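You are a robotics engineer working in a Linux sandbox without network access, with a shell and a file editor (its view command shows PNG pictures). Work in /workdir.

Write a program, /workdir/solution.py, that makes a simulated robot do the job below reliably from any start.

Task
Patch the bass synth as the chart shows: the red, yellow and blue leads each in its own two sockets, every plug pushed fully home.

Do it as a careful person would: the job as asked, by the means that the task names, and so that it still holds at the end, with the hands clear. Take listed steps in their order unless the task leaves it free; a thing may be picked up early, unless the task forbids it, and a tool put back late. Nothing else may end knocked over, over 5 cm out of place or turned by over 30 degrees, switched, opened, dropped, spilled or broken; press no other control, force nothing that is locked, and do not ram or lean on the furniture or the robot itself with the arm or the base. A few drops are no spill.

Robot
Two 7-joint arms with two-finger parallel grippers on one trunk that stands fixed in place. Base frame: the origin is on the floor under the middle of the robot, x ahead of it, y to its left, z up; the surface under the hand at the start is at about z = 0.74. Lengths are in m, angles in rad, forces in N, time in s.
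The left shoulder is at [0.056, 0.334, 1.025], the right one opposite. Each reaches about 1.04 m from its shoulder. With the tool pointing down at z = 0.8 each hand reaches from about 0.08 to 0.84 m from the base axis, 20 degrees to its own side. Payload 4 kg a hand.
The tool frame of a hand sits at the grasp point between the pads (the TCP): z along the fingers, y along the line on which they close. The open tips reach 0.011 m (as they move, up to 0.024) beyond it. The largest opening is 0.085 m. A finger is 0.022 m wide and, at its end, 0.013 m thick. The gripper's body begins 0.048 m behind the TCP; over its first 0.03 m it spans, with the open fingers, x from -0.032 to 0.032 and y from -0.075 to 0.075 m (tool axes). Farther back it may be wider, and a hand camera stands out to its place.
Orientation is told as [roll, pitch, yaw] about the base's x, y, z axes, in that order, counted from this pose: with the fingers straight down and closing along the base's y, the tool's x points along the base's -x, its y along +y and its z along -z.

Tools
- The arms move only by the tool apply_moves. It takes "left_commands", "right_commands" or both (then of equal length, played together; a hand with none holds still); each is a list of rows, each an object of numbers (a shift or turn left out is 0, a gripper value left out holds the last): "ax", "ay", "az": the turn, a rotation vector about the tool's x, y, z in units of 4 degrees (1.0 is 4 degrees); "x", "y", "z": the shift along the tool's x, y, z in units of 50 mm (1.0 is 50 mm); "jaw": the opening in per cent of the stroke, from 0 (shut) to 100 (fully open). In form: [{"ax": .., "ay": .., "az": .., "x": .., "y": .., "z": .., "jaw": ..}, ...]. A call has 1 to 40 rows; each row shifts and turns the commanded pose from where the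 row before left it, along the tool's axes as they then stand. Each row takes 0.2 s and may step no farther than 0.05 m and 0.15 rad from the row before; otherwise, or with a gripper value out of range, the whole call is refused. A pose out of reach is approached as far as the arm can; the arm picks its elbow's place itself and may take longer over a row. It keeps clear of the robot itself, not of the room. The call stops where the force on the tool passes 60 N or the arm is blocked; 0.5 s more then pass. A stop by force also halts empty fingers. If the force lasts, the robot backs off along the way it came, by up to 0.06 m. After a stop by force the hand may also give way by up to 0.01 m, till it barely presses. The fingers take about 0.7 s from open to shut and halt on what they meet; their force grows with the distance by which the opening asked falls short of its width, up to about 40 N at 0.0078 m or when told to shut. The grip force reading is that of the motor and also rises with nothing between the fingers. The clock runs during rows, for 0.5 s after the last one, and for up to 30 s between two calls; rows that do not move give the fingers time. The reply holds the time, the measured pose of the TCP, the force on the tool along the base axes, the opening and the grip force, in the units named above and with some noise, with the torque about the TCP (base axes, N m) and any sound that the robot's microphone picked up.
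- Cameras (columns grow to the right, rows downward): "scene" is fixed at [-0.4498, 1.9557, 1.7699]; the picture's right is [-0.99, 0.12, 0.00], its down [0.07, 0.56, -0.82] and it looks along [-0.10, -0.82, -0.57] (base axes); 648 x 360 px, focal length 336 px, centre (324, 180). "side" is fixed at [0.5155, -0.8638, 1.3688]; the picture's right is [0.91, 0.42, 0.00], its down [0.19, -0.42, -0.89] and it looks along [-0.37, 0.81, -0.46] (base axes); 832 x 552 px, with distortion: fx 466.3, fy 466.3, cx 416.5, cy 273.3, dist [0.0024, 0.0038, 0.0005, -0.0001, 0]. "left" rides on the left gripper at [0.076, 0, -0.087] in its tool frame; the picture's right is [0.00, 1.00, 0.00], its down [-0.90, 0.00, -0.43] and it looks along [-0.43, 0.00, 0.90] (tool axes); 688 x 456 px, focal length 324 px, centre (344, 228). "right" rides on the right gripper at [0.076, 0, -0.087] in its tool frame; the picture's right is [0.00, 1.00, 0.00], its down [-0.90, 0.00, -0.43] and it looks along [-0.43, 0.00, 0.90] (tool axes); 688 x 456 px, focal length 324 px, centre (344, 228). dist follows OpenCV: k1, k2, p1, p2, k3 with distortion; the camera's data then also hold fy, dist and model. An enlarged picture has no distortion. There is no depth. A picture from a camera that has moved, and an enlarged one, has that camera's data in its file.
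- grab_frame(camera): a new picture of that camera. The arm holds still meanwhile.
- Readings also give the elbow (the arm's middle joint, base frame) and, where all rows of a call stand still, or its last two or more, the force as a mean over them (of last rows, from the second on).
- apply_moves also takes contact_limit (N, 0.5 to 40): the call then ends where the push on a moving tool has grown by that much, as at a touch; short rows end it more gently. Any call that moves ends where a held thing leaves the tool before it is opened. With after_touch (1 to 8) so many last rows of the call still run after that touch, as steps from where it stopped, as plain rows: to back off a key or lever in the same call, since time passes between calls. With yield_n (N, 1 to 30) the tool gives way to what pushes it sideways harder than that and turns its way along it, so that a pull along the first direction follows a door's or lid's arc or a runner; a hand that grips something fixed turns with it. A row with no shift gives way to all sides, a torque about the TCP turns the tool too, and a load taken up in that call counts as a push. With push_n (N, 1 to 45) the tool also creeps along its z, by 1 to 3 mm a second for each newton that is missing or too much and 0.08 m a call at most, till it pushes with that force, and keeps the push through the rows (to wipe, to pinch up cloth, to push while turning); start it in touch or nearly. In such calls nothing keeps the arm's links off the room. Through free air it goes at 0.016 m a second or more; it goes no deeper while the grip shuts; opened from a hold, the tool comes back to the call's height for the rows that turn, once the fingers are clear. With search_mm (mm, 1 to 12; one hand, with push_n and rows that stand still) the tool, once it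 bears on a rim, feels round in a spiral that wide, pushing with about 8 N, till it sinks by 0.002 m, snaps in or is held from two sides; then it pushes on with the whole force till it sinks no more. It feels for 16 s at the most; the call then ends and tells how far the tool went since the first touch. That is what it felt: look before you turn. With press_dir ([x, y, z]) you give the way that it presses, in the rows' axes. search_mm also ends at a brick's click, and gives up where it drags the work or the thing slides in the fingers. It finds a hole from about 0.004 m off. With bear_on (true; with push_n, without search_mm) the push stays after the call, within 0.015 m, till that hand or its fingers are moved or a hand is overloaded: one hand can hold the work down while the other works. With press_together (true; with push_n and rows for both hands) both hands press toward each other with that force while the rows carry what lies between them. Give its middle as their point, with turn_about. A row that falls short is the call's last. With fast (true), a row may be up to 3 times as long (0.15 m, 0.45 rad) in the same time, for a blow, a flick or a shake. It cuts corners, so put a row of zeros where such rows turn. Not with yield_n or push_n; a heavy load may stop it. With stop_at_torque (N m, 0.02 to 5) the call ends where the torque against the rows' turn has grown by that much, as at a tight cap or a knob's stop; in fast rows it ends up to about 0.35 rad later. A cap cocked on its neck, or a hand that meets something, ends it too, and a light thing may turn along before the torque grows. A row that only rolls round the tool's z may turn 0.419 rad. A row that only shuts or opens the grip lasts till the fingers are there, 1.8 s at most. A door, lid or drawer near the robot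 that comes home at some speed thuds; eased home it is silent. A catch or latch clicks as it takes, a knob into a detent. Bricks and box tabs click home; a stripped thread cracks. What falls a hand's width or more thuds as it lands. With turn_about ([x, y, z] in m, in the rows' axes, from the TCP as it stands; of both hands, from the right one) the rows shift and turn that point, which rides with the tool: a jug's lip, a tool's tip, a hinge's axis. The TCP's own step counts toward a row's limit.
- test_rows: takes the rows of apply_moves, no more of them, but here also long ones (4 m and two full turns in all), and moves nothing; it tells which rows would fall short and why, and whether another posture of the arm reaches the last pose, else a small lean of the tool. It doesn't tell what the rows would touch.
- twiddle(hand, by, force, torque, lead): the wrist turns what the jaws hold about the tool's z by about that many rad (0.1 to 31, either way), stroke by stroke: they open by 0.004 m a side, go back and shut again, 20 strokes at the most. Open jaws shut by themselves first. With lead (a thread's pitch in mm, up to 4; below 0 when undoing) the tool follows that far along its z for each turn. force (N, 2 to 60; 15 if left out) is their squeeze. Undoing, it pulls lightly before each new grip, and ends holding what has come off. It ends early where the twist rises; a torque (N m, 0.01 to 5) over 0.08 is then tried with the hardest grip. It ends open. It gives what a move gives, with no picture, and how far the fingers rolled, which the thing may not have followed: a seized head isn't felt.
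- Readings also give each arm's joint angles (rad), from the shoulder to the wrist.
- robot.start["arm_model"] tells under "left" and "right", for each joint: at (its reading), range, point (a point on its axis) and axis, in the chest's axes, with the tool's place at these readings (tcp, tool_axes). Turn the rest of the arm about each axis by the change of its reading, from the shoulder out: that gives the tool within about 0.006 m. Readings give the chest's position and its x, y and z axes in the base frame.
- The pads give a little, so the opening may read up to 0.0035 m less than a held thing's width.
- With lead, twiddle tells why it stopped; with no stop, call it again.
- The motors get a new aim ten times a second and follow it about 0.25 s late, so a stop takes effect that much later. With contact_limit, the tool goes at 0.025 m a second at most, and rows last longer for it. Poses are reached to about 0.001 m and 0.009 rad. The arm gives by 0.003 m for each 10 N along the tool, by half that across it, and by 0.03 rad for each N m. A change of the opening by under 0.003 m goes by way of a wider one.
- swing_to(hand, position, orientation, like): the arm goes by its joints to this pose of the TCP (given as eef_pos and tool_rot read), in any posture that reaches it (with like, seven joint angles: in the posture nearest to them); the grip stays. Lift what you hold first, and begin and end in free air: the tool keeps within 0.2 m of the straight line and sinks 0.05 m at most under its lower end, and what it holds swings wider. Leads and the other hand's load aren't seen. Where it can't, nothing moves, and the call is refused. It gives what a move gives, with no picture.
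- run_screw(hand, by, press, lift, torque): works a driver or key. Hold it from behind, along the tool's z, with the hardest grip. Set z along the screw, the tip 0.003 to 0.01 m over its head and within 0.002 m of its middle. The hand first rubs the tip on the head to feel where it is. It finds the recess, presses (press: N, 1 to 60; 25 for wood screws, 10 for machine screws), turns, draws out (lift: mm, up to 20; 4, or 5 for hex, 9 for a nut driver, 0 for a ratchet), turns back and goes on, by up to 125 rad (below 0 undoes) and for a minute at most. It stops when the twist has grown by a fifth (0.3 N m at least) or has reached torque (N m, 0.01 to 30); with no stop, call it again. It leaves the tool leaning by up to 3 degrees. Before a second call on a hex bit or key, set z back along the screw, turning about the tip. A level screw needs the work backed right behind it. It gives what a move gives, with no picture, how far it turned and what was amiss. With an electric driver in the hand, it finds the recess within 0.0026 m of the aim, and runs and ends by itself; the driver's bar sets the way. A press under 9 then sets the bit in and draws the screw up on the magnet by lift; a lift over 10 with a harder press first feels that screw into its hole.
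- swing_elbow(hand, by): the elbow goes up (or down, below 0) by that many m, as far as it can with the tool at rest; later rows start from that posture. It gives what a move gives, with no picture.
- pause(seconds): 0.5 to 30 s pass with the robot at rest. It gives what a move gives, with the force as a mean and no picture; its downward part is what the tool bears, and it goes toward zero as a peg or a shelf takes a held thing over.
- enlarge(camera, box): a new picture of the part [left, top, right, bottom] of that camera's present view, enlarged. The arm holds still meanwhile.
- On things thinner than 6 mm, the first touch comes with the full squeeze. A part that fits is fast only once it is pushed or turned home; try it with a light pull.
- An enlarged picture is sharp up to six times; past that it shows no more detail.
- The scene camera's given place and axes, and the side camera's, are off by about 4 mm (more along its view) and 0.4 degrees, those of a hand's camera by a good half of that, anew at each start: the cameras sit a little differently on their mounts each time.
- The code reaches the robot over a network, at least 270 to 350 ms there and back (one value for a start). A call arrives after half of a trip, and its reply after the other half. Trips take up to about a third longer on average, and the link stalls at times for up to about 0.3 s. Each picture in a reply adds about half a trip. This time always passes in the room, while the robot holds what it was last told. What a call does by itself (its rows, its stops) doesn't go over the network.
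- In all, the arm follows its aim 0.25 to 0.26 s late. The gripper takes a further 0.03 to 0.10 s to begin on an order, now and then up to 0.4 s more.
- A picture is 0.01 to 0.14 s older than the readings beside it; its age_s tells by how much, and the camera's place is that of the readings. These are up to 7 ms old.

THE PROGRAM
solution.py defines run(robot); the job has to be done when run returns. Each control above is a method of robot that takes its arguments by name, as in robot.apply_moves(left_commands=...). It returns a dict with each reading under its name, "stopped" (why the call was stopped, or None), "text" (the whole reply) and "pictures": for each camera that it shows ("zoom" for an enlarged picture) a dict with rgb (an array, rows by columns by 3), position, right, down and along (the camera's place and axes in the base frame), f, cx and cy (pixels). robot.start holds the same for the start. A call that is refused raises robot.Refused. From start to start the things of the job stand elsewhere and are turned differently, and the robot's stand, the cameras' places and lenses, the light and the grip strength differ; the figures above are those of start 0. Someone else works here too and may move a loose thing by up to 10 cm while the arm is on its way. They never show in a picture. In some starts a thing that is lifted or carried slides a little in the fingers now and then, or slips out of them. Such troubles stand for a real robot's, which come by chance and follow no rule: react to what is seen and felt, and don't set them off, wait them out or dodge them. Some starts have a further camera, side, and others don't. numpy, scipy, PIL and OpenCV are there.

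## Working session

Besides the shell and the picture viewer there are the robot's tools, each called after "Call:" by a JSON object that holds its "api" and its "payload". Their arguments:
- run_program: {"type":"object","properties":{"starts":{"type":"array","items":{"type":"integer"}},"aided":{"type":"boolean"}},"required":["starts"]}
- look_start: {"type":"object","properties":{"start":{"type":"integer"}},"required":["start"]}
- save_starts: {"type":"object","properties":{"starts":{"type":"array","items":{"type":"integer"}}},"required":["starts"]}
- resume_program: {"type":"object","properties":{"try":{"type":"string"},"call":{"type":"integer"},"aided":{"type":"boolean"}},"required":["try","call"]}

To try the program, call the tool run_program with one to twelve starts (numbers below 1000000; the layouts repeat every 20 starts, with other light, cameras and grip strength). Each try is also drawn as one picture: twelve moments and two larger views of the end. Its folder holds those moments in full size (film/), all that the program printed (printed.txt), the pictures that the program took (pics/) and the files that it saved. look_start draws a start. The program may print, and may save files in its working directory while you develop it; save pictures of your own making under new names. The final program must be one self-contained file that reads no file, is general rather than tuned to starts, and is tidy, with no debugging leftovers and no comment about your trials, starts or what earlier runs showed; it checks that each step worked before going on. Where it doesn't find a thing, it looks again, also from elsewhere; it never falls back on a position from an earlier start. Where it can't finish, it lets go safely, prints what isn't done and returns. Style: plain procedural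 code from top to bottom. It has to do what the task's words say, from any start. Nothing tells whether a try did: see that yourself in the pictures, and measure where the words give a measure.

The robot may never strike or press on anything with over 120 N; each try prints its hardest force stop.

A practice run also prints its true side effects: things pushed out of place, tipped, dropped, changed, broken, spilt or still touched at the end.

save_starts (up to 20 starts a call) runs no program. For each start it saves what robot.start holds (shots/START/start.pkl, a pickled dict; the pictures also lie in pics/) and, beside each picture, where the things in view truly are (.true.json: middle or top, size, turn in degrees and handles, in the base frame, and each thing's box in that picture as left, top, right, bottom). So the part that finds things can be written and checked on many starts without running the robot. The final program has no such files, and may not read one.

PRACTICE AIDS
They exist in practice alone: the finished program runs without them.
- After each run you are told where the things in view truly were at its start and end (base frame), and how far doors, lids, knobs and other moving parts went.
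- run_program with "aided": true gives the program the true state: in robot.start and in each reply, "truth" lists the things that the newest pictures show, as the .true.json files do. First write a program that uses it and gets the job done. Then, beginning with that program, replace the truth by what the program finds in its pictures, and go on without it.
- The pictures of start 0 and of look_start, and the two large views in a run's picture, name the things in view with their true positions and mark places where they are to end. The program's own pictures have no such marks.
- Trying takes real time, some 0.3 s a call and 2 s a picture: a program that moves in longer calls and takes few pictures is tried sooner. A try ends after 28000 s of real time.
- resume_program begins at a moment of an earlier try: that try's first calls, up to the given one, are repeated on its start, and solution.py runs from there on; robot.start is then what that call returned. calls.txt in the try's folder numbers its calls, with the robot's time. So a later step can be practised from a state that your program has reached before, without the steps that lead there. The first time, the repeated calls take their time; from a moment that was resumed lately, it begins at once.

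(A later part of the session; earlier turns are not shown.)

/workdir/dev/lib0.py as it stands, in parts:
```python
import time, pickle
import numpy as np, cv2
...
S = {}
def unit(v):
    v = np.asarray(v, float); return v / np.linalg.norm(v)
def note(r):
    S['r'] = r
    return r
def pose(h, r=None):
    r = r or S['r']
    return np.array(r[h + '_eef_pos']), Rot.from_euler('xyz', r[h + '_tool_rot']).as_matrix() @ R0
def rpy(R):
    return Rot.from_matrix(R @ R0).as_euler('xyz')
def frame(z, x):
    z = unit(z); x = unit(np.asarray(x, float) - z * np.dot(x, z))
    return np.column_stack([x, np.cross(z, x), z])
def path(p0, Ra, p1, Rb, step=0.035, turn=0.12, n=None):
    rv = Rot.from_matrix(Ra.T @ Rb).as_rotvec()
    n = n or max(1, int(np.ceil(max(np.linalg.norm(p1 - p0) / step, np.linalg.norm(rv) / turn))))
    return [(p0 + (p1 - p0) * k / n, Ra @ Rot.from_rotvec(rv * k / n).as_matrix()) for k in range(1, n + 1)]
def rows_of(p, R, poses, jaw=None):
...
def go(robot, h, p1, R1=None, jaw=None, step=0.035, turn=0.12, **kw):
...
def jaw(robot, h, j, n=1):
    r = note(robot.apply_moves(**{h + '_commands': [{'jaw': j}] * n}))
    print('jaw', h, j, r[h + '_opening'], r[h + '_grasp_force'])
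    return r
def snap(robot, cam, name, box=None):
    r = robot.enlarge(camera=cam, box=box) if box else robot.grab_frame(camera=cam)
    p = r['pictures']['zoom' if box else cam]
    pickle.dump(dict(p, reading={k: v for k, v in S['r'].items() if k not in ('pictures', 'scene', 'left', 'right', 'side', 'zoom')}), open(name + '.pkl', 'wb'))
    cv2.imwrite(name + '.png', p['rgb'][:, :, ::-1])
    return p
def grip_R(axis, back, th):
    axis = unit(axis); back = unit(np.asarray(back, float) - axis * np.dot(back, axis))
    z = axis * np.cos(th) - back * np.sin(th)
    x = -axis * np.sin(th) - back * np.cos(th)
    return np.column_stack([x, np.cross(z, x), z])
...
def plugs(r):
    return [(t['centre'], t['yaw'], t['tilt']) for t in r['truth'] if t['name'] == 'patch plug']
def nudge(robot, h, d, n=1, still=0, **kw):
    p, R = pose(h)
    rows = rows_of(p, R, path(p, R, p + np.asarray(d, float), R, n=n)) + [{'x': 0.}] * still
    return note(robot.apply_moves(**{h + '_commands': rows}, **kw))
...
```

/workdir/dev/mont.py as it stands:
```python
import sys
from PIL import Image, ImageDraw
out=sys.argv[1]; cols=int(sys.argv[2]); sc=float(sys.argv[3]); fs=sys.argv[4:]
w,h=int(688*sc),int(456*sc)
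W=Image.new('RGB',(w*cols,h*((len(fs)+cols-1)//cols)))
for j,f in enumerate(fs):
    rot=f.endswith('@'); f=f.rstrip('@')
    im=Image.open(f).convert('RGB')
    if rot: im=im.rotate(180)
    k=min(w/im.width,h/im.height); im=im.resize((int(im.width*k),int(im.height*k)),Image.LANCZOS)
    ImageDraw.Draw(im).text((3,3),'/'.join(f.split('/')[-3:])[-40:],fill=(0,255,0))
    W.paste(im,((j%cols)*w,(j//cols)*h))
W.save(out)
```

View /workdir/pics/m.png

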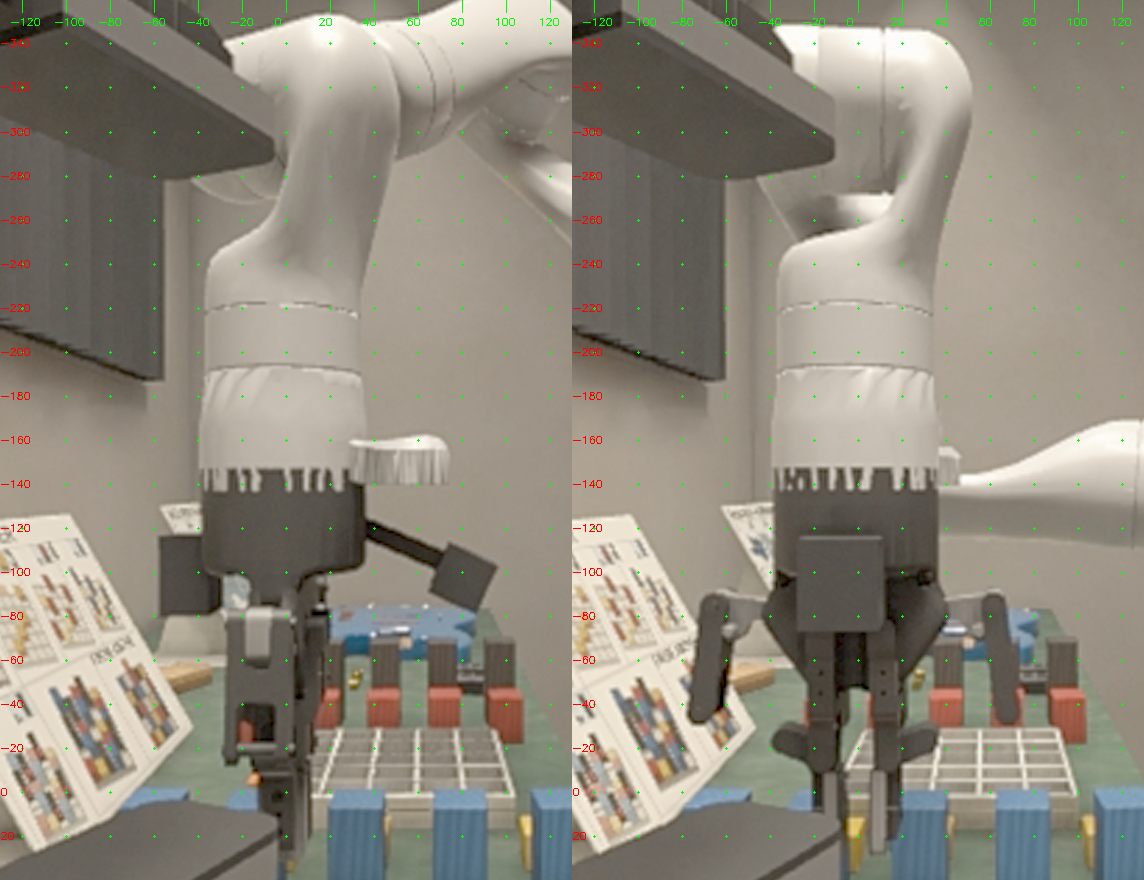

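```bash
cd /workdir; cat >> dev/lib0.py <<'E'
CAM = np.array([0.076, 0, -0.087]); CA = np.radians(25.5)
def view_pose(eye, target, top):
    a = unit(np.asarray(target, float) - eye); u = unit(np.asarray(top, float) - a * np.dot(top, a))
    z = a * np.cos(CA) + u * np.sin(CA); x = u * np.cos(CA) - a * np.sin(CA)
    R = np.column_stack([x, np.cross(z, x), z])
    return np.asarray(eye) - R @ CAM, R
def swing(robot, h, P, R, like=None):
    kw = dict(like=[float(v) for v in like]) if like is not None else {}
    r = note(robot.swing_to(hand=h, position=[float(v) for v in P], orientation=[float(v) for v in rpy(R)], **kw))
    print('swing', h, r[h + '_eef_pos'], r[h + '_joint angles'], r['time'], r['stopped'])
E
cat > dev/e5.py <<'E'
def run(robot):
    note(robot.start)
    for h,s in (('left',1),('right',-1)):
        q=list(S['r'][h+'_joint angles']); q[6]-=np.pi
        swing(robot,h,[0.42,0.40*s,1.08],frame([0.3,0,-1],[1,0,0]),q)
    truth=None
    for h,s in (('left',1),('right',-1)):
        P,R=view_pose(np.array([0.34,0.04*s,1.2]),[0.30,0.04*s,0.74],[1,0,0]); go(robot,h,P,R)
        snap(robot,h,h+'_over')
        P,R=view_pose(np.array([0.40,0.0,1.2]),[0.55,0.0,0.74],[1,0,0]); go(robot,h,P,R)
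        snap(robot,h,h+'_far')
        r=robot.grab_frame(camera=h)
        T={t['name']:t for t in r['truth']}
        pickle.dump(r['truth'],open(h+'_truth.pkl','wb'))
        c=np.array(T['bass synth']['centre']); b=np.radians(T['bass synth']['yaw']); ex=np.array([np.cos(b),np.sin(b),0]); ey=np.array([-ex[1],ex[0],0])
        m=c+ex*0.06; m[2]=0.798
        for k,(az,el) in enumerate(((0,0.12),(-s*1.3,0.5),(s*0.6,0.45))):
            d=np.cos(az)*ey+np.sin(az)*-ex
            eye=m+0.25*(np.cos(el)*np.array([0,0,1.])-np.sin(el)*d)
            P,R=view_pose(eye,m-0.04*d,d); go(robot,h,P,R); snap(robot,h,f'{h}_cal{k}'); snap(robot,h,f'{h}_calz{k}',[172,60,516,288])
        if h=='left':
            P,R=view_pose(np.array([0.42,m[1],1.15]),[0.78,m[1],0.80],[1,0,0]); go(robot,h,P,R); snap(robot,h,'chart')
        go(robot,h,[0.42,0.40*s,1.08],frame([0.3,0,-1],[1,0,0]))
E
cat dev/lib0.py dev/e5.py > solution.py
```

```text
(no output)
```

Call:
{"api": "run_program", "payload": {"starts": [19], "aided": true}}

```text
start 19: the program crashed; ended at 22 s after 7 calls; force stops 0; side effects: none; picture: runs/006_start19/film.png
truly, at the start (base frame, m): patch lead middle [0.416, 0.088, 0.743]; patch plug middle [0.464, 0.258, 0.747], turned 169.0 degrees; patch plug middle [0.349, -0.075, 0.747], turned -24.0 degrees; patch lead middle [0.405, 0.041, 0.745]; patch plug middle [0.365, 0.212, 0.746], turned 14.0 degrees; patch plug middle [0.432, -0.132, 0.746], turned -175.0 degrees; patch lead middle [0.543, 0.094, 0.743]; patch plug middle [0.598, 0.262, 0.747], turned 162.0 degrees; patch plug middle [0.488, -0.073, 0.747], turned -18.0 degrees; bass synth decay knob middle [0.569, -0.012, 0.806], turned to 120.0 degrees (shut 0.0, open 300.0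); bass synth middle [0.609, -0.077, 0.769], turned -90.0 degrees; bass synth rate knob middle [0.631, -0.011, 0.805], turned to 90.0 degrees (shut 0.0, open 300.0); bass synth tone knob middle [0.568, 0.05, 0.806], turned to 200.0 degrees (shut 0.0, open 300.0); bass synth tune knob middle [0.63, 0.051, 0.806], turned to 150.0 degrees (shut 0.0, open 300.0); diffuser block middle [0.484, -0.427, 0.78], turned -92.0 degrees; diffuser block middle [0.556, -0.425, 0.78], turned -93.0 degrees
truly, at the end (base frame, m): patch lead middle [0.416, 0.088, 0.743]; patch plug middle [0.464, 0.258, 0.747], turned 169.0 degrees; patch plug middle [0.349, -0.075, 0.747], turned -24.0 degrees; patch lead middle [0.405, 0.041, 0.745]; patch plug middle [0.432, -0.132, 0.746], turned -175.0 degrees; patch lead middle [0.543, 0.094, 0.743]; patch plug middle [0.598, 0.262, 0.747], turned 162.0 degrees; patch plug middle [0.488, -0.073, 0.747], turned -18.0 degrees; diffuser block middle [0.412, -0.426, 0.78], turned -92.0 degrees; diffuser block middle [0.484, -0.427, 0.78], turned -92.0 degrees; diffuser block middle [0.34, -0.427, 0.78], turned -86.0 degrees; bass synth decay knob middle [0.569, -0.012, 0.806], turned to 120.0 degrees (shut 0.0, open 300.0); bass synth tone knob middle [0.568, 0.05, 0.806], turned to 200.0 degrees (shut 0.0, open 300.0); diffuser block middle [0.556, -0.425, 0.78], turned -93.0 degrees; diffuser block middle [0.412, -0.505, 0.755], turned -90.0 degrees; diffuser block middle [0.484, -0.51, 0.755], turned -93.0 degrees
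truly, parts that move: bass synth decay knob turns from 0 (shut) to 300 (open) degrees: 120 at the start, 120 to 120 on the way, 120 at the end; bass synth rate knob turns from 0 (shut) to 300 (open) degrees: 90 at the start, 90 to 90 on the way, 90 at the end; bass synth tone knob turns from 0 (shut) to 300 (open) degrees: 200 at the start, 200 to 200 on the way, 200 at the end; bass synth tune knob turns from 0 (shut) to 300 (open) degrees: 150 at the start, 150 to 150 on the way, 150 at the end
swing left [0.4203, 0.3999, 1.0798] [-0.222, -0.063, 0.03, 1.852, -0.077, 1.073, 0.278] 7.9 None
swing right [0.4201, -0.4003, 1.0802] [-0.365, -0.058, -0.099, 1.847, -0.093, 1.077, 0.298] 15.3 None
go left [0.2993 0.04   1.0919] err [-0.3 -0.5 -0.3] rot 0.0028 stop None F [1.0, 0.1, 0.5] open 0.0854 q [0.211, 0.089, -1.004, 1.726, 0.433, 1.264, -1.321] t 18.5 []
go left [0.4049 0.     1.0846] err [-0.7  0.1  1.4] rot 0.0013 stop None F [-0.4, -0.2, 0.5] open 0.0854 q [0.482, 0.264, -0.878, 1.81, 1.045, 1.189, -1.761] t 20.8 []
Traceback (most recent call last):
  File "solution.py", line 94, in run
    c=np.array(T['bass synth']['centre']); b=np.radians(T['bass synth']['yaw']); ex=np.array([np.cos(b),np.sin(b),0]); ey=np.array([-ex[1],ex[0],0])
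               ~^^^^^^^^^^^^^^
KeyError: 'bass synth'
```

```bash
cd /workdir; python3 - <<'E'
s=open('dev/e5.py').read()
s=s.replace("""        r=robot.grab_frame(camera=h)
        T={t['name']:t for t in r['truth']}
        pickle.dump(r['truth'],open(h+'_truth.pkl','wb'))
""","""        ALL.extend(robot.grab_frame(camera=h)['truth'])
        T={t['name']:t for t in ALL}
""").replace("    truth=None\n","    ALL=list(robot.start['truth'])+robot.grab_frame(camera='side')['truth']\n")
s+="    pickle.dump(ALL,open('truth.pkl','wb'))\n"
open('dev/e5.py','w').write(s)
E
cat dev/lib0.py dev/e5.py > solution.py
```

```text
(no output)
```

Call:
{"api": "run_program", "payload": {"starts": [19,14], "aided": true}}

```text
start 19: the program ran to its end; ended at 75 s after 35 calls; force stops 0; side effects: none; picture: runs/007_start19/film.png
truly, at the start (base frame, m): patch lead middle [0.416, 0.088, 0.743]; patch plug middle [0.464, 0.258, 0.747], turned 169.0 degrees; patch plug middle [0.349, -0.075, 0.747], turned -24.0 degrees; patch lead middle [0.405, 0.041, 0.745]; patch plug middle [0.365, 0.212, 0.746], turned 14.0 degrees; patch plug middle [0.432, -0.132, 0.746], turned -175.0 degrees; patch lead middle [0.543, 0.094, 0.743]; patch plug middle [0.598, 0.262, 0.747], turned 162.0 degrees; patch plug middle [0.488, -0.073, 0.747], turned -18.0 degrees; bass synth decay knob middle [0.569, -0.012, 0.806], turned to 120.0 degrees (shut 0.0, open 300.0); bass synth middle [0.609, -0.077, 0.769], turned -90.0 degrees; bass synth rate knob middle [0.631, -0.011, 0.805], turned to 90.0 degrees (shut 0.0, open 300.0); bass synth tone knob middle [0.568, 0.05, 0.806], turned to 200.0 degrees (shut 0.0, open 300.0); bass synth tune knob middle [0.63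, 0.051, 0.806], turned to 150.0 degrees (shut 0.0, open 300.0); diffuser block middle [0.484, -0.427, 0.78], turned -92.0 degrees; diffuser block middle [0.556, -0.425, 0.78], turned -93.0 degrees
truly, at the end (base frame, m): patch lead middle [0.416, 0.088, 0.743]; patch plug middle [0.464, 0.258, 0.747], turned 169.0 degrees; patch plug middle [0.349, -0.075, 0.747], turned -24.0 degrees; patch lead middle [0.405, 0.041, 0.745]; patch plug middle [0.432, -0.132, 0.746], turned -175.0 degrees; patch lead middle [0.543, 0.094, 0.743]; patch plug middle [0.598, 0.262, 0.747], turned 162.0 degrees; patch plug middle [0.488, -0.073, 0.747], turned -18.0 degrees; diffuser block middle [0.412, -0.426, 0.78], turned -92.0 degrees; diffuser block middle [0.484, -0.427, 0.78], turned -92.0 degrees; diffuser block middle [0.34, -0.427, 0.78], turned -86.0 degrees; diffuser block middle [0.556, -0.425, 0.78], turned -93.0 degrees; demo tin middle [0.445, 0.44, 0.748], turned -90.0 degrees; harmonica box middle [0.36, 0.44, 0.751], turned -93.0 degrees; diffuser block middle [0.412, -0.505, 0.755], turned -90.0 degrees; diffuser block middle [0.484, -0.51, 0.755], turned -93.0 degrees
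truly, parts that move: bass synth decay knob turns from 0 (shut) to 300 (open) degrees: 120 at the start, 120 to 120 on the way, 120 at the end; bass synth rate knob turns from 0 (shut) to 300 (open) degrees: 90 at the start, 90 to 90 on the way, 90 at the end; bass synth tone knob turns from 0 (shut) to 300 (open) degrees: 200 at the start, 200 to 200 on the way, 200 at the end; bass synth tune knob turns from 0 (shut) to 300 (open) degrees: 150 at the start, 150 to 150 on the way, 150 at the end
swing left [0.4203, 0.3999, 1.0798] [-0.222, -0.063, 0.03, 1.852, -0.077, 1.073, 0.278] 7.9 None
swing right [0.4201, -0.4003, 1.0802] [-0.365, -0.058, -0.099, 1.847, -0.093, 1.077, 0.298] 15.3 None
go left [0.2993 0.04   1.0919] err [-0.6  0.5  0.1] rot 0.0059 stop None F [1.0, 0.1, 0.5] open 0.0854 q [0.208, 0.084, -1.005, 1.73, 0.431, 1.26, -1.321] t 19.6 []
go left [0.4049 0.     1.0846] err [ 0.  -0.2 -0.3] rot 0.0096 stop None F [-0.2, -0.5, 0.3] open 0.0854 q [0.476, 0.265, -0.88, 1.812, 1.044, 1.182, -1.751] t 21.7 []
go left [ 0.5434 -0.137   0.9363] err [ 1.5 -0.3  2.9] rot 0.0123 stop None F [-0.1, -0.3, 0.3] open 0.0854 q [0.579, 0.894, -0.764, 1.117, 1.004, 1.237, -1.398] t 25.7 []
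go left [ 0.5793 -0.03    0.9022] err [-0.5 -1.3 -1.4] rot 0.0061 stop None F [0.6, 0.6, -1.0] open 0.0854 q [-0.36, 1.299, -1.491, 1.665, 1.272, 0.675, 0.042] t 30.7 []
go left [ 0.5215 -0.1969  0.9076] err [ 0.2 -0.3  0.2] rot 0.005 stop None F [-0.5, -0.2, -0.9] open 0.0854 q [1.374, 1.349, 1.377, 0.504, -0.562, 1.581, -1.435] t 38.4 []
go left [ 0.4781 -0.137   1.0501] err [-0.7 -0.2  1.1] rot 0.0045 stop None F [-0.8, -0.1, -0.9] open 0.0854 q [1.822, 1.799, 2.381, 1.695, -1.45, 1.173, -0.23] t 43.4 []
go left [0.42 0.4  1.08] err [-0.2  1.5 -2.1] rot 0.0051 stop None F [-0.1, -0.8, 0.9] open 0.0854 q [1.08, 0.599, 2.117, 1.881, -0.763, 1.473, 1.121] t 48.0 []
go right [ 0.2993 -0.04    1.0919] err [ 1.   1.  -1.1] rot 0.0106 stop None F [0.1, -0.2, 0.0] open 0.0853 q [0.08, 0.133, -1.182, 1.724, 0.489, 1.285, -1.382] t 51.9 []
go right [0.4049 0.     1.0846] err [0.5 0.7 1.2] rot 0.0087 stop None F [0.1, 1.1, 0.6] open 0.0853 q [0.405, 0.291, -0.981, 1.806, 1.073, 1.215, -1.775] t 54.1 []
go right [ 0.5434 -0.137   0.9363] err [-0.8 -0.4  0.2] rot 0.0089 stop None F [0.6, -0.2, -0.1] open 0.0853 q [-0.134, 0.572, -0.93, 1.82, 1.002, 0.857, -1.288] t 58.2 []
go right [ 0.5793 -0.244   0.9022] err [ 1.9 -0.6  0.4] rot 0.0087 stop None F [-0.5, -0.2, 0.0] open 0.0853 q [-0.944, 1.429, -1.656, 1.688, 0.955, 0.969, 0.674] t 63.3 []
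go right [ 0.5215 -0.0771  0.9076] err [-0.9 -0.1 -1.3] rot 0.0102 stop None F [0.1, 0.2, 0.4] open 0.0853 q [1.651, 1.133, 1.456, 1.765, -0.634, 0.792, -0.798] t 69.8 []
go right [ 0.42 -0.4   1.08] err [-1.  -0.8  0.1] rot 0.0017 stop None F [-0.9, -0.4, 0.2] open 0.0853 q [1.944, 0.134, 2.389, 1.874, -0.237, 1.11, 0.515] t 74.6 []

start 14: the program crashed; ended at 22 s after 8 calls; force stops 0; side effects: none; picture: runs/007_start14/film.png
truly, at the start (base frame, m): patch lead middle [0.362, 0.083, 0.744]; patch plug middle [0.374, 0.259, 0.747], turned -4.0 degrees; patch plug middle [0.341, -0.091, 0.747], turned 24.0 degrees; patch lead middle [0.359, -0.014, 0.744]; patch plug middle [0.38, 0.16, 0.747], turned -1.0 degrees; patch plug middle [0.338, -0.189, 0.747], turned 172.0 degrees; patch lead middle [0.461, -0.036, 0.743]; patch plug middle [0.491, 0.138, 0.747], turned -10.0 degrees; patch plug middle [0.43, -0.209, 0.747], turned -10.0 degrees; bass synth tone knob middle [0.58, 0.127, 0.805], turned to 200.0 degrees (shut 0.0, open 300.0); bass synth decay knob middle [0.584, 0.065, 0.805], turned to 120.0 degrees (shut 0.0, open 300.0); bass synth tune knob middle [0.642, 0.131, 0.805], turned to 150.0 degrees (shut 0.0, open 300.0); diffuser block middle [0.412, -0.376, 0.78], turned -92.0 degrees; diffuser block middle [0.34, -0.377, 0.78], turned -86.0 degrees; diffuser block middle [0.484, -0.377, 0.78], turned -92.0 degrees; bass synth rate knob middle [0.645, 0.069, 0.805], turned to 90.0 degrees (shut 0.0, open 300.0)
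truly, at the end (base frame, m): patch lead middle [0.362, 0.083, 0.744]; patch plug middle [0.374, 0.259, 0.747], turned -4.0 degrees; patch plug middle [0.341, -0.091, 0.747], turned 24.0 degrees; patch lead middle [0.359, -0.014, 0.744]; patch plug middle [0.38, 0.16, 0.747], turned -1.0 degrees; patch plug middle [0.338, -0.189, 0.747], turned 172.0 degrees; patch lead middle [0.461, -0.036, 0.743]; patch plug middle [0.491, 0.138, 0.747], turned -10.0 degrees; patch plug middle [0.43, -0.209, 0.747], turned -10.0 degrees; diffuser block middle [0.412, -0.376, 0.78], turned -92.0 degrees; diffuser block middle [0.484, -0.377, 0.78], turned -92.0 degrees; diffuser block middle [0.34, -0.377, 0.78], turned -86.0 degrees; diffuser block middle [0.412, -0.455, 0.755], turned -90.0 degrees; diffuser block middle [0.556, -0.375, 0.78], turned -93.0 degrees; diffuser block middle [0.484, -0.46, 0.755], turned -93.0 degrees; bass synth decay knob middle [0.584, 0.065, 0.805], turned to 120.0 degrees (shut 0.0, open 300.0)
truly, parts that move: bass synth tone knob turns from 0 (shut) to 300 (open) degrees: 200 at the start, 200 to 200 on the way, 200 at the end; bass synth decay knob turns from 0 (shut) to 300 (open) degrees: 120 at the start, 120 to 120 on the way, 120 at the end; bass synth tune knob turns from 0 (shut) to 300 (open) degrees: 150 at the start, 150 to 150 on the way, 150 at the end; bass synth rate knob turns from 0 (shut) to 300 (open) degrees: 90 at the start, 90 to 90 on the way, 90 at the end
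swing left [0.4197, 0.4002, 1.0798] [-0.136, -0.068, 0.112, 1.857, -0.07, 1.07, 0.274] 7.6 None
swing right [0.4201, -0.4, 1.0794] [-0.579, -0.058, -0.3, 1.847, -0.11, 1.073, 0.314] 14.8 None
go left [0.2993 0.04   1.0919] err [ 0.2 -0.5  3.4] rot 0.005 stop None F [-0.6, 0.2, 0.2] open 0.0854 q [0.309, 0.073, -0.888, 1.716, 0.412, 1.267, -1.299] t 18.4 []
go left [0.4049 0.     1.0846] err [-0.1  0.1 -1.4] rot 0.0048 stop None F [0.9, -0.4, 0.0] open 0.0854 q [0.536, 0.246, -0.796, 1.819, 1.023, 1.148, -1.745] t 20.7 []
Traceback (most recent call last):
  File "solution.py", line 93, in run
    c=np.array(T['bass synth']['centre']); b=np.radians(T['bass synth']['yaw']); ex=np.array([np.cos(b),np.sin(b),0]); ey=np.array([-ex[1],ex[0],0])
               ~^^^^^^^^^^^^^^
KeyError: 'bass synth'
```

```bash
cd /workdir; d=runs/007_start19; python3 dev/mont.py pics/m.png 3 0.8 $d/left_over.png $d/right_far.png $d/chart.png $d/left_cal0.png $d/left_cal1.png $d/right_cal1.png $d/right_calz0.png $d/right_calz1.png runs/007_start14/left_over.png
```

```text
(no output)
```

View /workdir/pics/m.png

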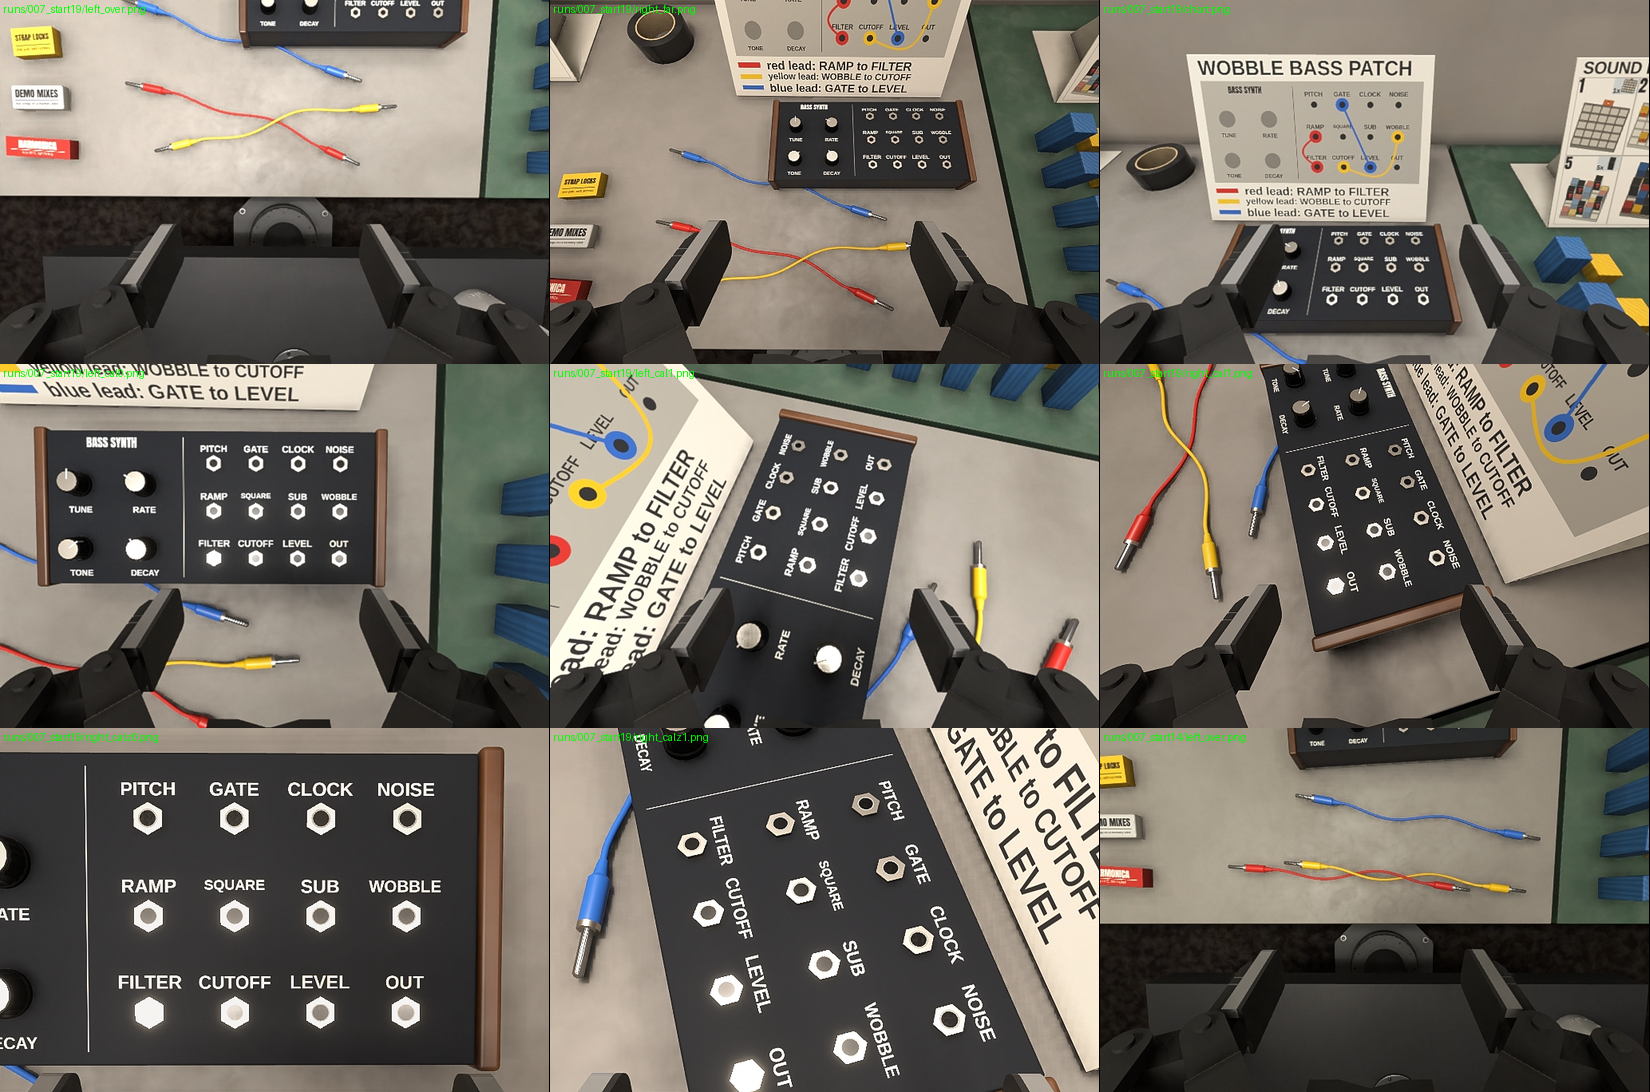

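```bash
cd /workdir; cat > dev/vis.py <<'E'
import numpy as np, cv2
from scipy.optimize import least_squares
from scipy.spatial.transform import Rotation as Rot
UP = np.array([0., 0., 1.])
TABLE = 0.74
NUT_TOP = TABLE + 0.058
GRID = np.array([[0.041 * col, 0.045 - 0.046 * row] for row in range(3) for col in range(4)])

def make_view(pic, mount=np.zeros(6)):
    axes = np.column_stack([pic['right'], pic['down'], pic['along']])
    axes = Rot.from_matrix(axes).as_matrix()
    return dict(rgb=np.asarray(pic['rgb']), eye=np.asarray(pic['position']) + axes @ mount[:3],
                axes=axes @ Rot.from_rotvec(mount[3:]).as_matrix(), f=pic['f'],
                centre=np.array([pic['cx'], pic['cy']]) - 0.5, pic=pic)

def project(view, points):
    local = (np.asarray(points) - view['eye']) @ view['axes']
    return local[..., :2] / np.maximum(local[..., 2:], 1e-3) * view['f'] + view['centre']

def rays(view, pixels):
    flat = (np.asarray(pixels, float) - view['centre']) / view['f']
    return np.concatenate([flat, np.ones_like(flat[..., :1])], -1) @ view['axes'].T

def on_plane(view, pixels, height):
    d = rays(view, pixels)
    return view['eye'] + d * (height - view['eye'][2]) / np.minimum(d[..., 2:], -1e-3)

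def sample(image, view, points, border=0):
    uv = project(view, points).astype(np.float32)
    return cv2.remap(image, uv[..., 0], uv[..., 1], cv2.INTER_LINEAR, borderMode=cv2.BORDER_CONSTANT, borderValue=border)

def synth_axes(synth):
    c, s = np.cos(synth[3]), np.sin(synth[3])
    return np.array([[s, c, 0], [-c, s, 0], [0, 0, 1.]])

def on_synth(synth, xy):
    return synth[:3] + np.asarray(xy) @ synth_axes(synth)[:, :2].T

def hexagon(x, y):
    return np.maximum(np.abs(x), np.abs(x) * 0.5 + np.abs(y) * 0.866)

def brightness(view):
    return np.sqrt(view['rgb'].min(2).astype(np.float32) + 10)

def spot_synth(view):
    step = 0.002
    x, y = np.meshgrid(np.arange(-0.16, 0.1601, step), np.arange(-0.076, 0.0761, step))
    model = np.zeros(x.shape, np.float32)
    for gx, gy in GRID:
        model[(hexagon(x - gx, y - gy) < 0.007) & (np.hypot(x - gx, y - gy) > 0.003)] = 1
        model[(np.abs(x - gx) < 0.012) & (np.abs(y - gy - 0.0135) < 0.003)] = 0.5
    model = cv2.GaussianBlur(model[:, x[0] > -0.05], (0, 0), 0.7)
    light = cv2.GaussianBlur(brightness(view), (0, 0), max(0.5, view['f'] / 0.35 * step * 0.4))
    u, v = np.meshgrid(np.arange(-0.44, 0.44, step), np.arange(-0.3, 0.3, step))
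    best = (-1, None)
    for yaw in np.radians(np.arange(-36, 37, 3)):
        guess = np.array([0.57, 0.0, NUT_TOP, yaw])
        flat = sample(light, view, on_synth(guess, np.dstack([u, v])), float(light.mean()))
        _, score, _, (i, j) = cv2.minMaxLoc(cv2.matchTemplate(flat, model, cv2.TM_CCOEFF_NORMED))
        if score > best[0]:
            corner = np.array([u[j, i] - x[0][x[0] > -0.05][0], v[j, i] + 0.076])
            best = (score, np.append(on_synth(guess, corner), yaw))
    return best

def spot_nuts(view, synth, reach=0.006):
    step = 0.00025
    x, y = np.meshgrid(*[np.arange(-38, 39) * step] * 2)
    model = np.clip((0.0069 - hexagon(x, y)) / 0.0008 + 0.5, 0, 1).astype(np.float32)
    mask = ((np.hypot(x, y) > 0.0046) & (hexagon(x, y) < 0.0092) & (y < 0.009)).astype(np.float32)
    n = int(reach / step)
    wide = np.dstack(np.meshgrid(*[np.arange(-38 - n, 39 + n) * step] * 2))
    light = brightness(view)
    found = []
    for k, place in enumerate(GRID):
        patch = sample(light, view, on_synth(synth, place + wide))
        if patch.min() == 0:
            continue
        score = np.nan_to_num(cv2.matchTemplate(patch, model, cv2.TM_CCOEFF_NORMED, mask=mask), posinf=0, neginf=0)
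        _, top, _, (i, j) = cv2.minMaxLoc(score)
        if top < 0.86 or not (0 < i < 2 * n and 0 < j < 2 * n):
            continue
        shift = [0.5 * (a - b) / min(a + b - 2 * top, -1e-9) for a, b in ((score[j, i - 1], score[j, i + 1]), (score[j - 1, i], score[j + 1, i]))]
        found.append((k, project(view, on_synth(synth, place + (np.array([i, j]) - n + shift) * step)), top))
    return found

def nut_errors(view, synth, nuts):
    seen = on_plane(view, np.array([n[1] for n in nuts]), synth[2])
    return (seen - on_synth(synth, GRID[[n[0] for n in nuts]]))[:, :2].ravel()

def fit_synth(view, synth, nuts, free_height=False):
    free = [0, 1, 2, 3] if free_height else [0, 1, 3]
    def full(v):
        out = synth.copy(); out[free] = v
        return out
    fit = least_squares(lambda v: nut_errors(view, full(v), nuts) * 1000, synth[free], loss='soft_l1', f_scale=0.3)
    return full(fit.x), np.abs(fit.fun)
E
cat > dev/t_synth.py <<'E'
import sys,pickle,json,glob,time
sys.path.insert(0,'dev')
from vis import *
for i in range(20):
    s=pickle.load(open(f'shots/{i}/start.pkl','rb'))
    th={}
    for f in glob.glob(f'shots/{i}/pics/*.true.json'):
        for t in json.load(open(f))['things']: th[(t['name'],tuple(t['centre']))]=t
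    out=[];best=(0,None)
    for h in ('left','right'):
        v=make_view(s['pictures'][h]); t=time.time()
        sc,sy=spot_synth(v); nuts=spot_nuts(v,sy)
        e=[0]
        if len(nuts)>=4: sy,e=fit_synth(v,sy,nuts,True)
        out.append(f"{sc:.2f} n{len(nuts)} {np.round(sy[:3],3)} {np.degrees(sy[3]):.1f} e{np.max(e):.1f}")
        if sc>best[0]: best=(sc,sy)
    sy=best[1]; A=synth_axes(sy)
    pl=[(np.array(k[1])-sy[:3])@A for k in th if k[0]=='patch plug']
    pl=sorted(pl,key=lambda p:-p[1])[:3]
    print(i,' | '.join(out),[ (int(p[0]*1000),int((-p[1]-0.076)*1000)) for p in pl])
E
python3 dev/t_synth.py
```

```text
0 0.44 n10 [0.519 0.048 0.795] 1.6 e0.2 | 0.67 n12 [0.52 0.05 0.8 ] 1.6 e0.1 [(-276, -2), (70, 59), (203, 80)]
1 0.75 n12 [0.548 0.034 0.798] -8.7 e0.1 | 0.53 n12 [0.545 0.031 0.794] -8.8 e0.1 [(259, 31), (-90, 69), (239, 108)]
2 0.74 n12 [ 0.555 -0.03   0.797] -6.1 e0.1 | 0.72 n12 [ 0.555 -0.033  0.802] -6.0 e0.2 [(194, 24), (-153, 72), (256, 110)]
3 0.63 n9 [ 0.561 -0.033  0.799] -2.2 e0.2 | 0.73 n12 [ 0.557 -0.035  0.798] -2.0 e0.1 [(-250, 11), (101, 35), (-154, 69)]
4 0.59 n8 [0.563 0.002 0.797] -5.0 e0.2 | 0.69 n12 [ 0.564 -0.     0.799] -4.8 e0.3 [(177, 36), (-173, 55), (226, 110)]
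5 0.49 n9 [ 0.62  -0.022  0.796] -1.1 e0.1 | 0.51 n10 [ 0.619 -0.024  0.795] -0.9 e0.1 [(98, 31), (-252, 50), (139, 89)]
6 0.55 n11 [ 0.59  -0.015  0.798] 2.5 e0.2 | 0.65 n11 [ 0.589 -0.017  0.798] 2.5 e0.1 [(-199, 29), (151, 43), (-137, 94)]
7 0.43 n9 [0.642 0.037 0.802] -11.2 e0.2 | 0.58 n10 [0.645 0.034 0.803] -11.4 e0.3 [(171, 43), (242, 102), (-170, 125)]
8 0.66 n12 [ 0.535 -0.001  0.801] 3.1 e0.4 | 0.74 n12 [0.54  0.002 0.795] 2.9 e0.2 [(-200, 28), (150, 45), (-147, 104)]
9 0.56 n11 [ 0.608 -0.003  0.799] -10.4 e0.4 | 0.52 n11 [ 0.606 -0.007  0.796] -10.8 e0.1 [(-235, 44), (116, 60), (272, 108)]
10 0.30 n7 [0.645 0.041 0.798] 7.3 e0.1 | 0.53 n8 [0.649 0.036 0.799] 7.2 e0.2 [(-160, 53), (-152, 92), (184, 123)]
11 0.39 n9 [ 0.566 -0.017  0.797] -6.7 e0.2 | 0.75 n12 [ 0.564 -0.018  0.799] -6.9 e0.2 [(195, 27), (218, 92), (-147, 105)]
12 0.36 n7 [0.529 0.016 0.798] -3.5 e0.2 | 0.76 n12 [0.53  0.013 0.802] -3.5 e0.1 [(189, 49), (-162, 58), (68, 80)]
13 0.37 n7 [ 0.559 -0.055  0.798] -5.5 e0.1 | 0.73 n12 [ 0.559 -0.058  0.797] -5.2 e0.1 [(43, 69), (-307, 96), (115, 118)]
14 0.34 n7 [ 0.626 -0.001  0.794] 3.5 e0.2 | 0.40 n8 [ 0.629 -0.001  0.802] 2.9 e0.2 [(-145, 54), (198, 132), (-172, 164)]
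15 0.50 n8 [ 0.519 -0.045  0.8  ] -6.3 e0.1 | 0.79 n12 [ 0.522 -0.044  0.799] -6.0 e0.2 [(178, 58), (-173, 82), (192, 105)]
16 0.63 n11 [0.61  0.079 0.797] 4.7 e0.1 | 0.57 n9 [0.607 0.08  0.794] 4.8 e0.2 [(-218, 31), (132, 54), (-119, 111)]
17 0.39 n6 [ 0.532 -0.118  0.8  ] -0.1 e0.1 | 0.69 n12 [ 0.534 -0.122  0.796] -0.1 e0.0 [(-217, 47), (134, 65), (-208, 93)]
18 0.57 n10 [0.604 0.07  0.793] -12.7 e0.1 | 0.56 n10 [0.602 0.065 0.8  ] -12.9 e0.1 [(259, 41), (261, 82), (-89, 91)]
19 0.63 n12 [ 0.611 -0.081  0.796] 0.3 e0.1 | 0.72 n12 [ 0.606 -0.082  0.799] 0.3 e0.1 [(-343, -69), (-9, 41), (-340, 64)]
```

```bash
cd /workdir; cat > dev/e6.py <<'E'
def run(robot):
    note(robot.start)
    up=np.array([0,0,1.])
    for h,s in (('left',1),('right',-1)):
        q=list(S['r'][h+'_joint angles']); q[6]-=np.pi
        swing(robot,h,[0.42,0.40*s,1.08],frame([0.3,0,-1],[1,0,0]),q)
    th=np.radians(55)
    b=np.radians(-88); ex=np.array([np.cos(b),np.sin(b),0]); ey=np.array([-ex[1],ex[0],0])
    R=grip_R(ex,up,th)
    for d in (0.066,0.055,0.035):
        G=np.array([0.52,0.05,0.7465])+ex*0.15-ey*(0.076+d)
        P=G-R[:,2]*0.025
        go(robot,'right',P+up*0.08,R,jaw=28)
        go(robot,'right',P+up*0.04,R)
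        go(robot,'right',P-up*0.005,R,contact_limit=3,step=0.003)
        print(d,'height over plan',pose('right')[0][2]-P[2], S['r']['right_wrist_torque'], S['r']['stopped'])
        go(robot,'right',P+up*0.08,R)
E
cat dev/lib0.py dev/e6.py > solution.py
```

```text
(no output)
```

Call:
{"api": "run_program", "payload": {"starts": [0]}}

```text
start 0: the program ran to its end; ended at 41 s after 14 calls; force stops 0; side effects: none; picture: runs/008_start0/film.png
truly, at the start (base frame, m): patch lead middle [0.293, 0.153, 0.743]; patch plug middle [0.258, 0.326, 0.747], turned 11.0 degrees; patch plug middle [0.329, -0.019, 0.747], turned 11.0 degrees; patch lead middle [0.349, 0.017, 0.743]; patch plug middle [0.329, 0.192, 0.747], turned 7.0 degrees; patch plug middle [0.369, -0.158, 0.747], turned 7.0 degrees; patch lead middle [0.413, 0.15, 0.743]; patch plug middle [0.439, 0.324, 0.747], turned -9.0 degrees; patch plug middle [0.386, -0.024, 0.747], turned -9.0 degrees; bass synth middle [0.52, 0.05, 0.769], turned -88.0 degrees; bass synth tone knob middle [0.477, 0.177, 0.805], turned to 200.0 degrees (shut 0.0, open 300.0); bass synth rate knob middle [0.541, 0.117, 0.805], turned to 90.0 degrees (shut 0.0, open 300.0); bass synth decay knob middle [0.479, 0.115, 0.805], turned to 120.0 degrees (shut 0.0, open 300.0); bass synth tune knob middle [0.539, 0.179, 0.805], turned to 150.0 degrees (shut 0.0, open 300.0); diffuser block middle [0.506, -0.325, 0.78], turned -93.0 degrees; diffuser block middle [0.578, -0.33, 0.78], turned -94.0 degrees
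truly, at the end (base frame, m): patch lead middle [0.293, 0.153, 0.743]; patch plug middle [0.258, 0.326, 0.747], turned 11.0 degrees; patch plug middle [0.329, -0.019, 0.747], turned 11.0 degrees; patch lead middle [0.349, 0.017, 0.743]; patch plug middle [0.329, 0.192, 0.747], turned -173.0 degrees; patch plug middle [0.369, -0.158, 0.747], turned 6.0 degrees; patch lead middle [0.413, 0.15, 0.743]; patch plug middle [0.439, 0.324, 0.747], turned -9.0 degrees; patch plug middle [0.386, -0.024, 0.747], turned -9.0 degrees; bass synth middle [0.52, 0.05, 0.769], turned -88.0 degrees; bass synth decay knob middle [0.479, 0.115, 0.805], turned to 120.0 degrees (shut 0.0, open 300.0); bass synth rate knob middle [0.541, 0.117, 0.805], turned to 90.0 degrees (shut 0.0, open 300.0); diffuser block middle [0.434, -0.327, 0.78], turned -92.0 degrees; diffuser block middle [0.362, -0.326, 0.78], turned -92.0 degrees; diffuser block middle [0.506, -0.325, 0.78], turned -93.0 degrees; diffuser block middle [0.29, -0.327, 0.78], turned -86.0 degrees
truly, parts that move: bass synth tone knob turns from 0 (shut) to 300 (open) degrees: 200 at the start, 200 to 200 on the way, 200 at the end; bass synth rate knob turns from 0 (shut) to 300 (open) degrees: 90 at the start, 90 to 90 on the way, 90 at the end; bass synth decay knob turns from 0 (shut) to 300 (open) degrees: 120 at the start, 120 to 120 on the way, 120 at the end; bass synth tune knob turns from 0 (shut) to 300 (open) degrees: 150 at the start, 150 to 150 on the way, 150 at the end
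21198892775179 [0.05, 0.01, -0.08] stopped in row 16 (right hand): the force on the tool changed by as much as was asked; the commanded pose now lies on the row's line, as far along as the tool got
go right [ 0.3828 -0.0905  0.847 ] err [-0.8 -0.5 -0.2] rot 0.0133 stop None F [0.1, 0.6, -0.3] open 0.0244 q [0.834, 0.789, -0.145, 1.569, 0.473, 1.326, 0.401] t 27.2 []
go right [ 0.3938 -0.0901  0.847 ] err [ 0.2 -0.1 -0.7] rot 0.0042 stop None F [0.2, -0.5, -1.3] open 0.0244 q [0.819, 0.815, -0.14, 1.52, 0.471, 1.358, 0.431] t 28.2 []
go right [ 0.3938 -0.0901  0.807 ] err [0.2 0.1 0.7] rot 0.003 stop None F [0.7, 0.1, -0.1] open 0.0244 q [0.826, 0.88, -0.131, 1.536, 0.487, 1.283, 0.394] t 29.5 []
go right [ 0.3938 -0.0901  0.762 ] err [-0.   0.   3.8] rot 0.0042 stop stopped in row 16 (right hand): the force on the tool changed by as much as was asked; the commanded pose now lies on the row's line, as far along as the tool got F [-0.8, -0.2, 0.2] open 0.0244 q [0.831, 0.956, -0.122, 1.543, 0.503, 1.208, 0.36] t 33.7 []
0.055 height over plan -0.0011788011072247917 [-0.01, -0.03, -0.02] stopped in row 16 (right hand): the force on the tool changed by as much as was asked; the commanded pose now lies on the row's line, as far along as the tool got
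go right [ 0.3938 -0.0901  0.847 ] err [ 0.1 -1.  -0.1] rot 0.0071 stop None F [-0.2, -0.5, 0.7] open 0.0244 q [0.817, 0.808, -0.145, 1.531, 0.478, 1.349, 0.431] t 35.1 []
go right [ 0.4138 -0.0895  0.847 ] err [0.5 0.2 0.4] rot 0.0021 stop None F [-0.2, -0.8, -0.2] open 0.0244 q [0.794, 0.834, -0.136, 1.466, 0.483, 1.379, 0.468] t 36.1 []
go right [ 0.4138 -0.0895  0.807 ] err [-0.8 -0.7 -1.3] rot 0.0042 stop None F [0.1, -0.4, -0.6] open 0.0244 q [0.801, 0.904, -0.127, 1.487, 0.497, 1.3, 0.428] t 37.4 []
go right [ 0.4138 -0.0895  0.762 ] err [ 0.4  0.1 29. ] rot 0.0011 stop stopped in row 7 (right hand): the force on the tool changed by as much as was asked; the commanded pose now lies on the row's line, as far along as the tool got F [-0.1, -0.5, 0.5] open 0.0244 q [0.803, 0.929, -0.126, 1.489, 0.504, 1.271, 0.417] t 39.7 []
0.035 height over plan 0.02402119889277521 [-0.01, 0.0, 0.0] stopped in row 7 (right hand): the force on the tool changed by as much as was asked; the commanded pose now lies on the row's line, as far along as the tool got
go right [ 0.4138 -0.0895  0.847 ] err [ 0.6  0.2 -0.4] rot 0.0057 stop None F [-0.3, 0.5, -0.9] open 0.0244 q [0.794, 0.833, -0.14, 1.475, 0.489, 1.368, 0.463] t 40.9 []
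```

```bash
cd /workdir; cat >> dev/lib0.py <<'E'
def ease(robot, goals, n, **kw):
    cmd = {}
    for h, (p1, R1) in goals.items():
        p, R = pose(h); rv = Rot.from_matrix(R.T @ R1).as_rotvec()
        ts = 0.5 - 0.5 * np.cos(np.pi * np.arange(1, n + 1) / n)
        cmd[h + '_commands'] = rows_of(p, R, [(p + (p1 - p) * t, R @ Rot.from_rotvec(rv * t).as_matrix()) for t in ts])
    r = note(robot.apply_moves(**cmd, **kw))
    for h in goals: print('ease', h, np.round((pose(h)[0] - goals[h][0]) * 1000, 1), r[h + '_joint angles'], r['stopped'], r['time'])
    return r
E
cat > dev/e7.py <<'E'
def run(robot):
    note(robot.start)
    up=np.array([0,0,1.])
    for h,s in (('left',1),('right',-1)):
        q=list(S['r'][h+'_joint angles']); q[6]-=np.pi
        swing(robot,h,[0.42,0.40*s,1.08],frame([0.3,0,-1],[1,0,0]),q)
    th=np.radians(55)
    a=np.radians(7); ax=-np.array([np.sin(a),-np.cos(a),0])
    G=np.array([0.329,0.192,0.7465])-ax*0.011
    R=grip_R(ax,up,th); P=G-R[:,2]*0.025
    p,Q=pose('left')
    t=robot.test_rows(left_commands=rows_of(p,Q,[(P+up*0.1,R)])); print(t)
    t=robot.test_rows(left_commands=rows_of(p,Q,[(np.array([0.42,-0.38,1.08]),Q)])); print(t)
    t=robot.test_rows(left_commands=rows_of(p,Q,[(np.array([0.42,0.38,1.08]),Q),(np.array([1.2,0.38,1.08]),Q)])); print(t)
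    go(robot,'left',P+up*0.10,R,jaw=28)
    go(robot,'left',P+up*0.02,R)
    go(robot,'left',P-up*0.005,R,contact_limit=3,step=0.003)
    nudge(robot,'left',up*0.001)
    jaw(robot,'left',0)
    R1=grip_R([0,0.7,-0.7],[0,0.7,0.7],th)
    ease(robot,{'left':(np.array([0.36,0.10,1.0]),R1)},20)
    for k in range(8):
        r=robot.grab_frame(camera='side'); print([p for p in plugs(r) if p[0][2]>0.75])
    snap(robot,'side','a1',[380,140,700,400])
    P,R=view_pose(np.array([0.36,-0.25,1.0]),[0.36,-0.1,0.83],[0,1,0]); go(robot,'right',P,R,jaw=55)
    snap(robot,'right','a2'); snap(robot,'left','a3')
    r=robot.grab_frame(camera='side'); print([p for p in plugs(r) if p[0][2]>0.75])
E
cat dev/lib0.py dev/e7.py | sed 's/^import time, pickle/import time, pickle, sys\nsys.stdout = open("log.txt", "w", buffering=1)/' > solution.py
```

```text
(no output)
```

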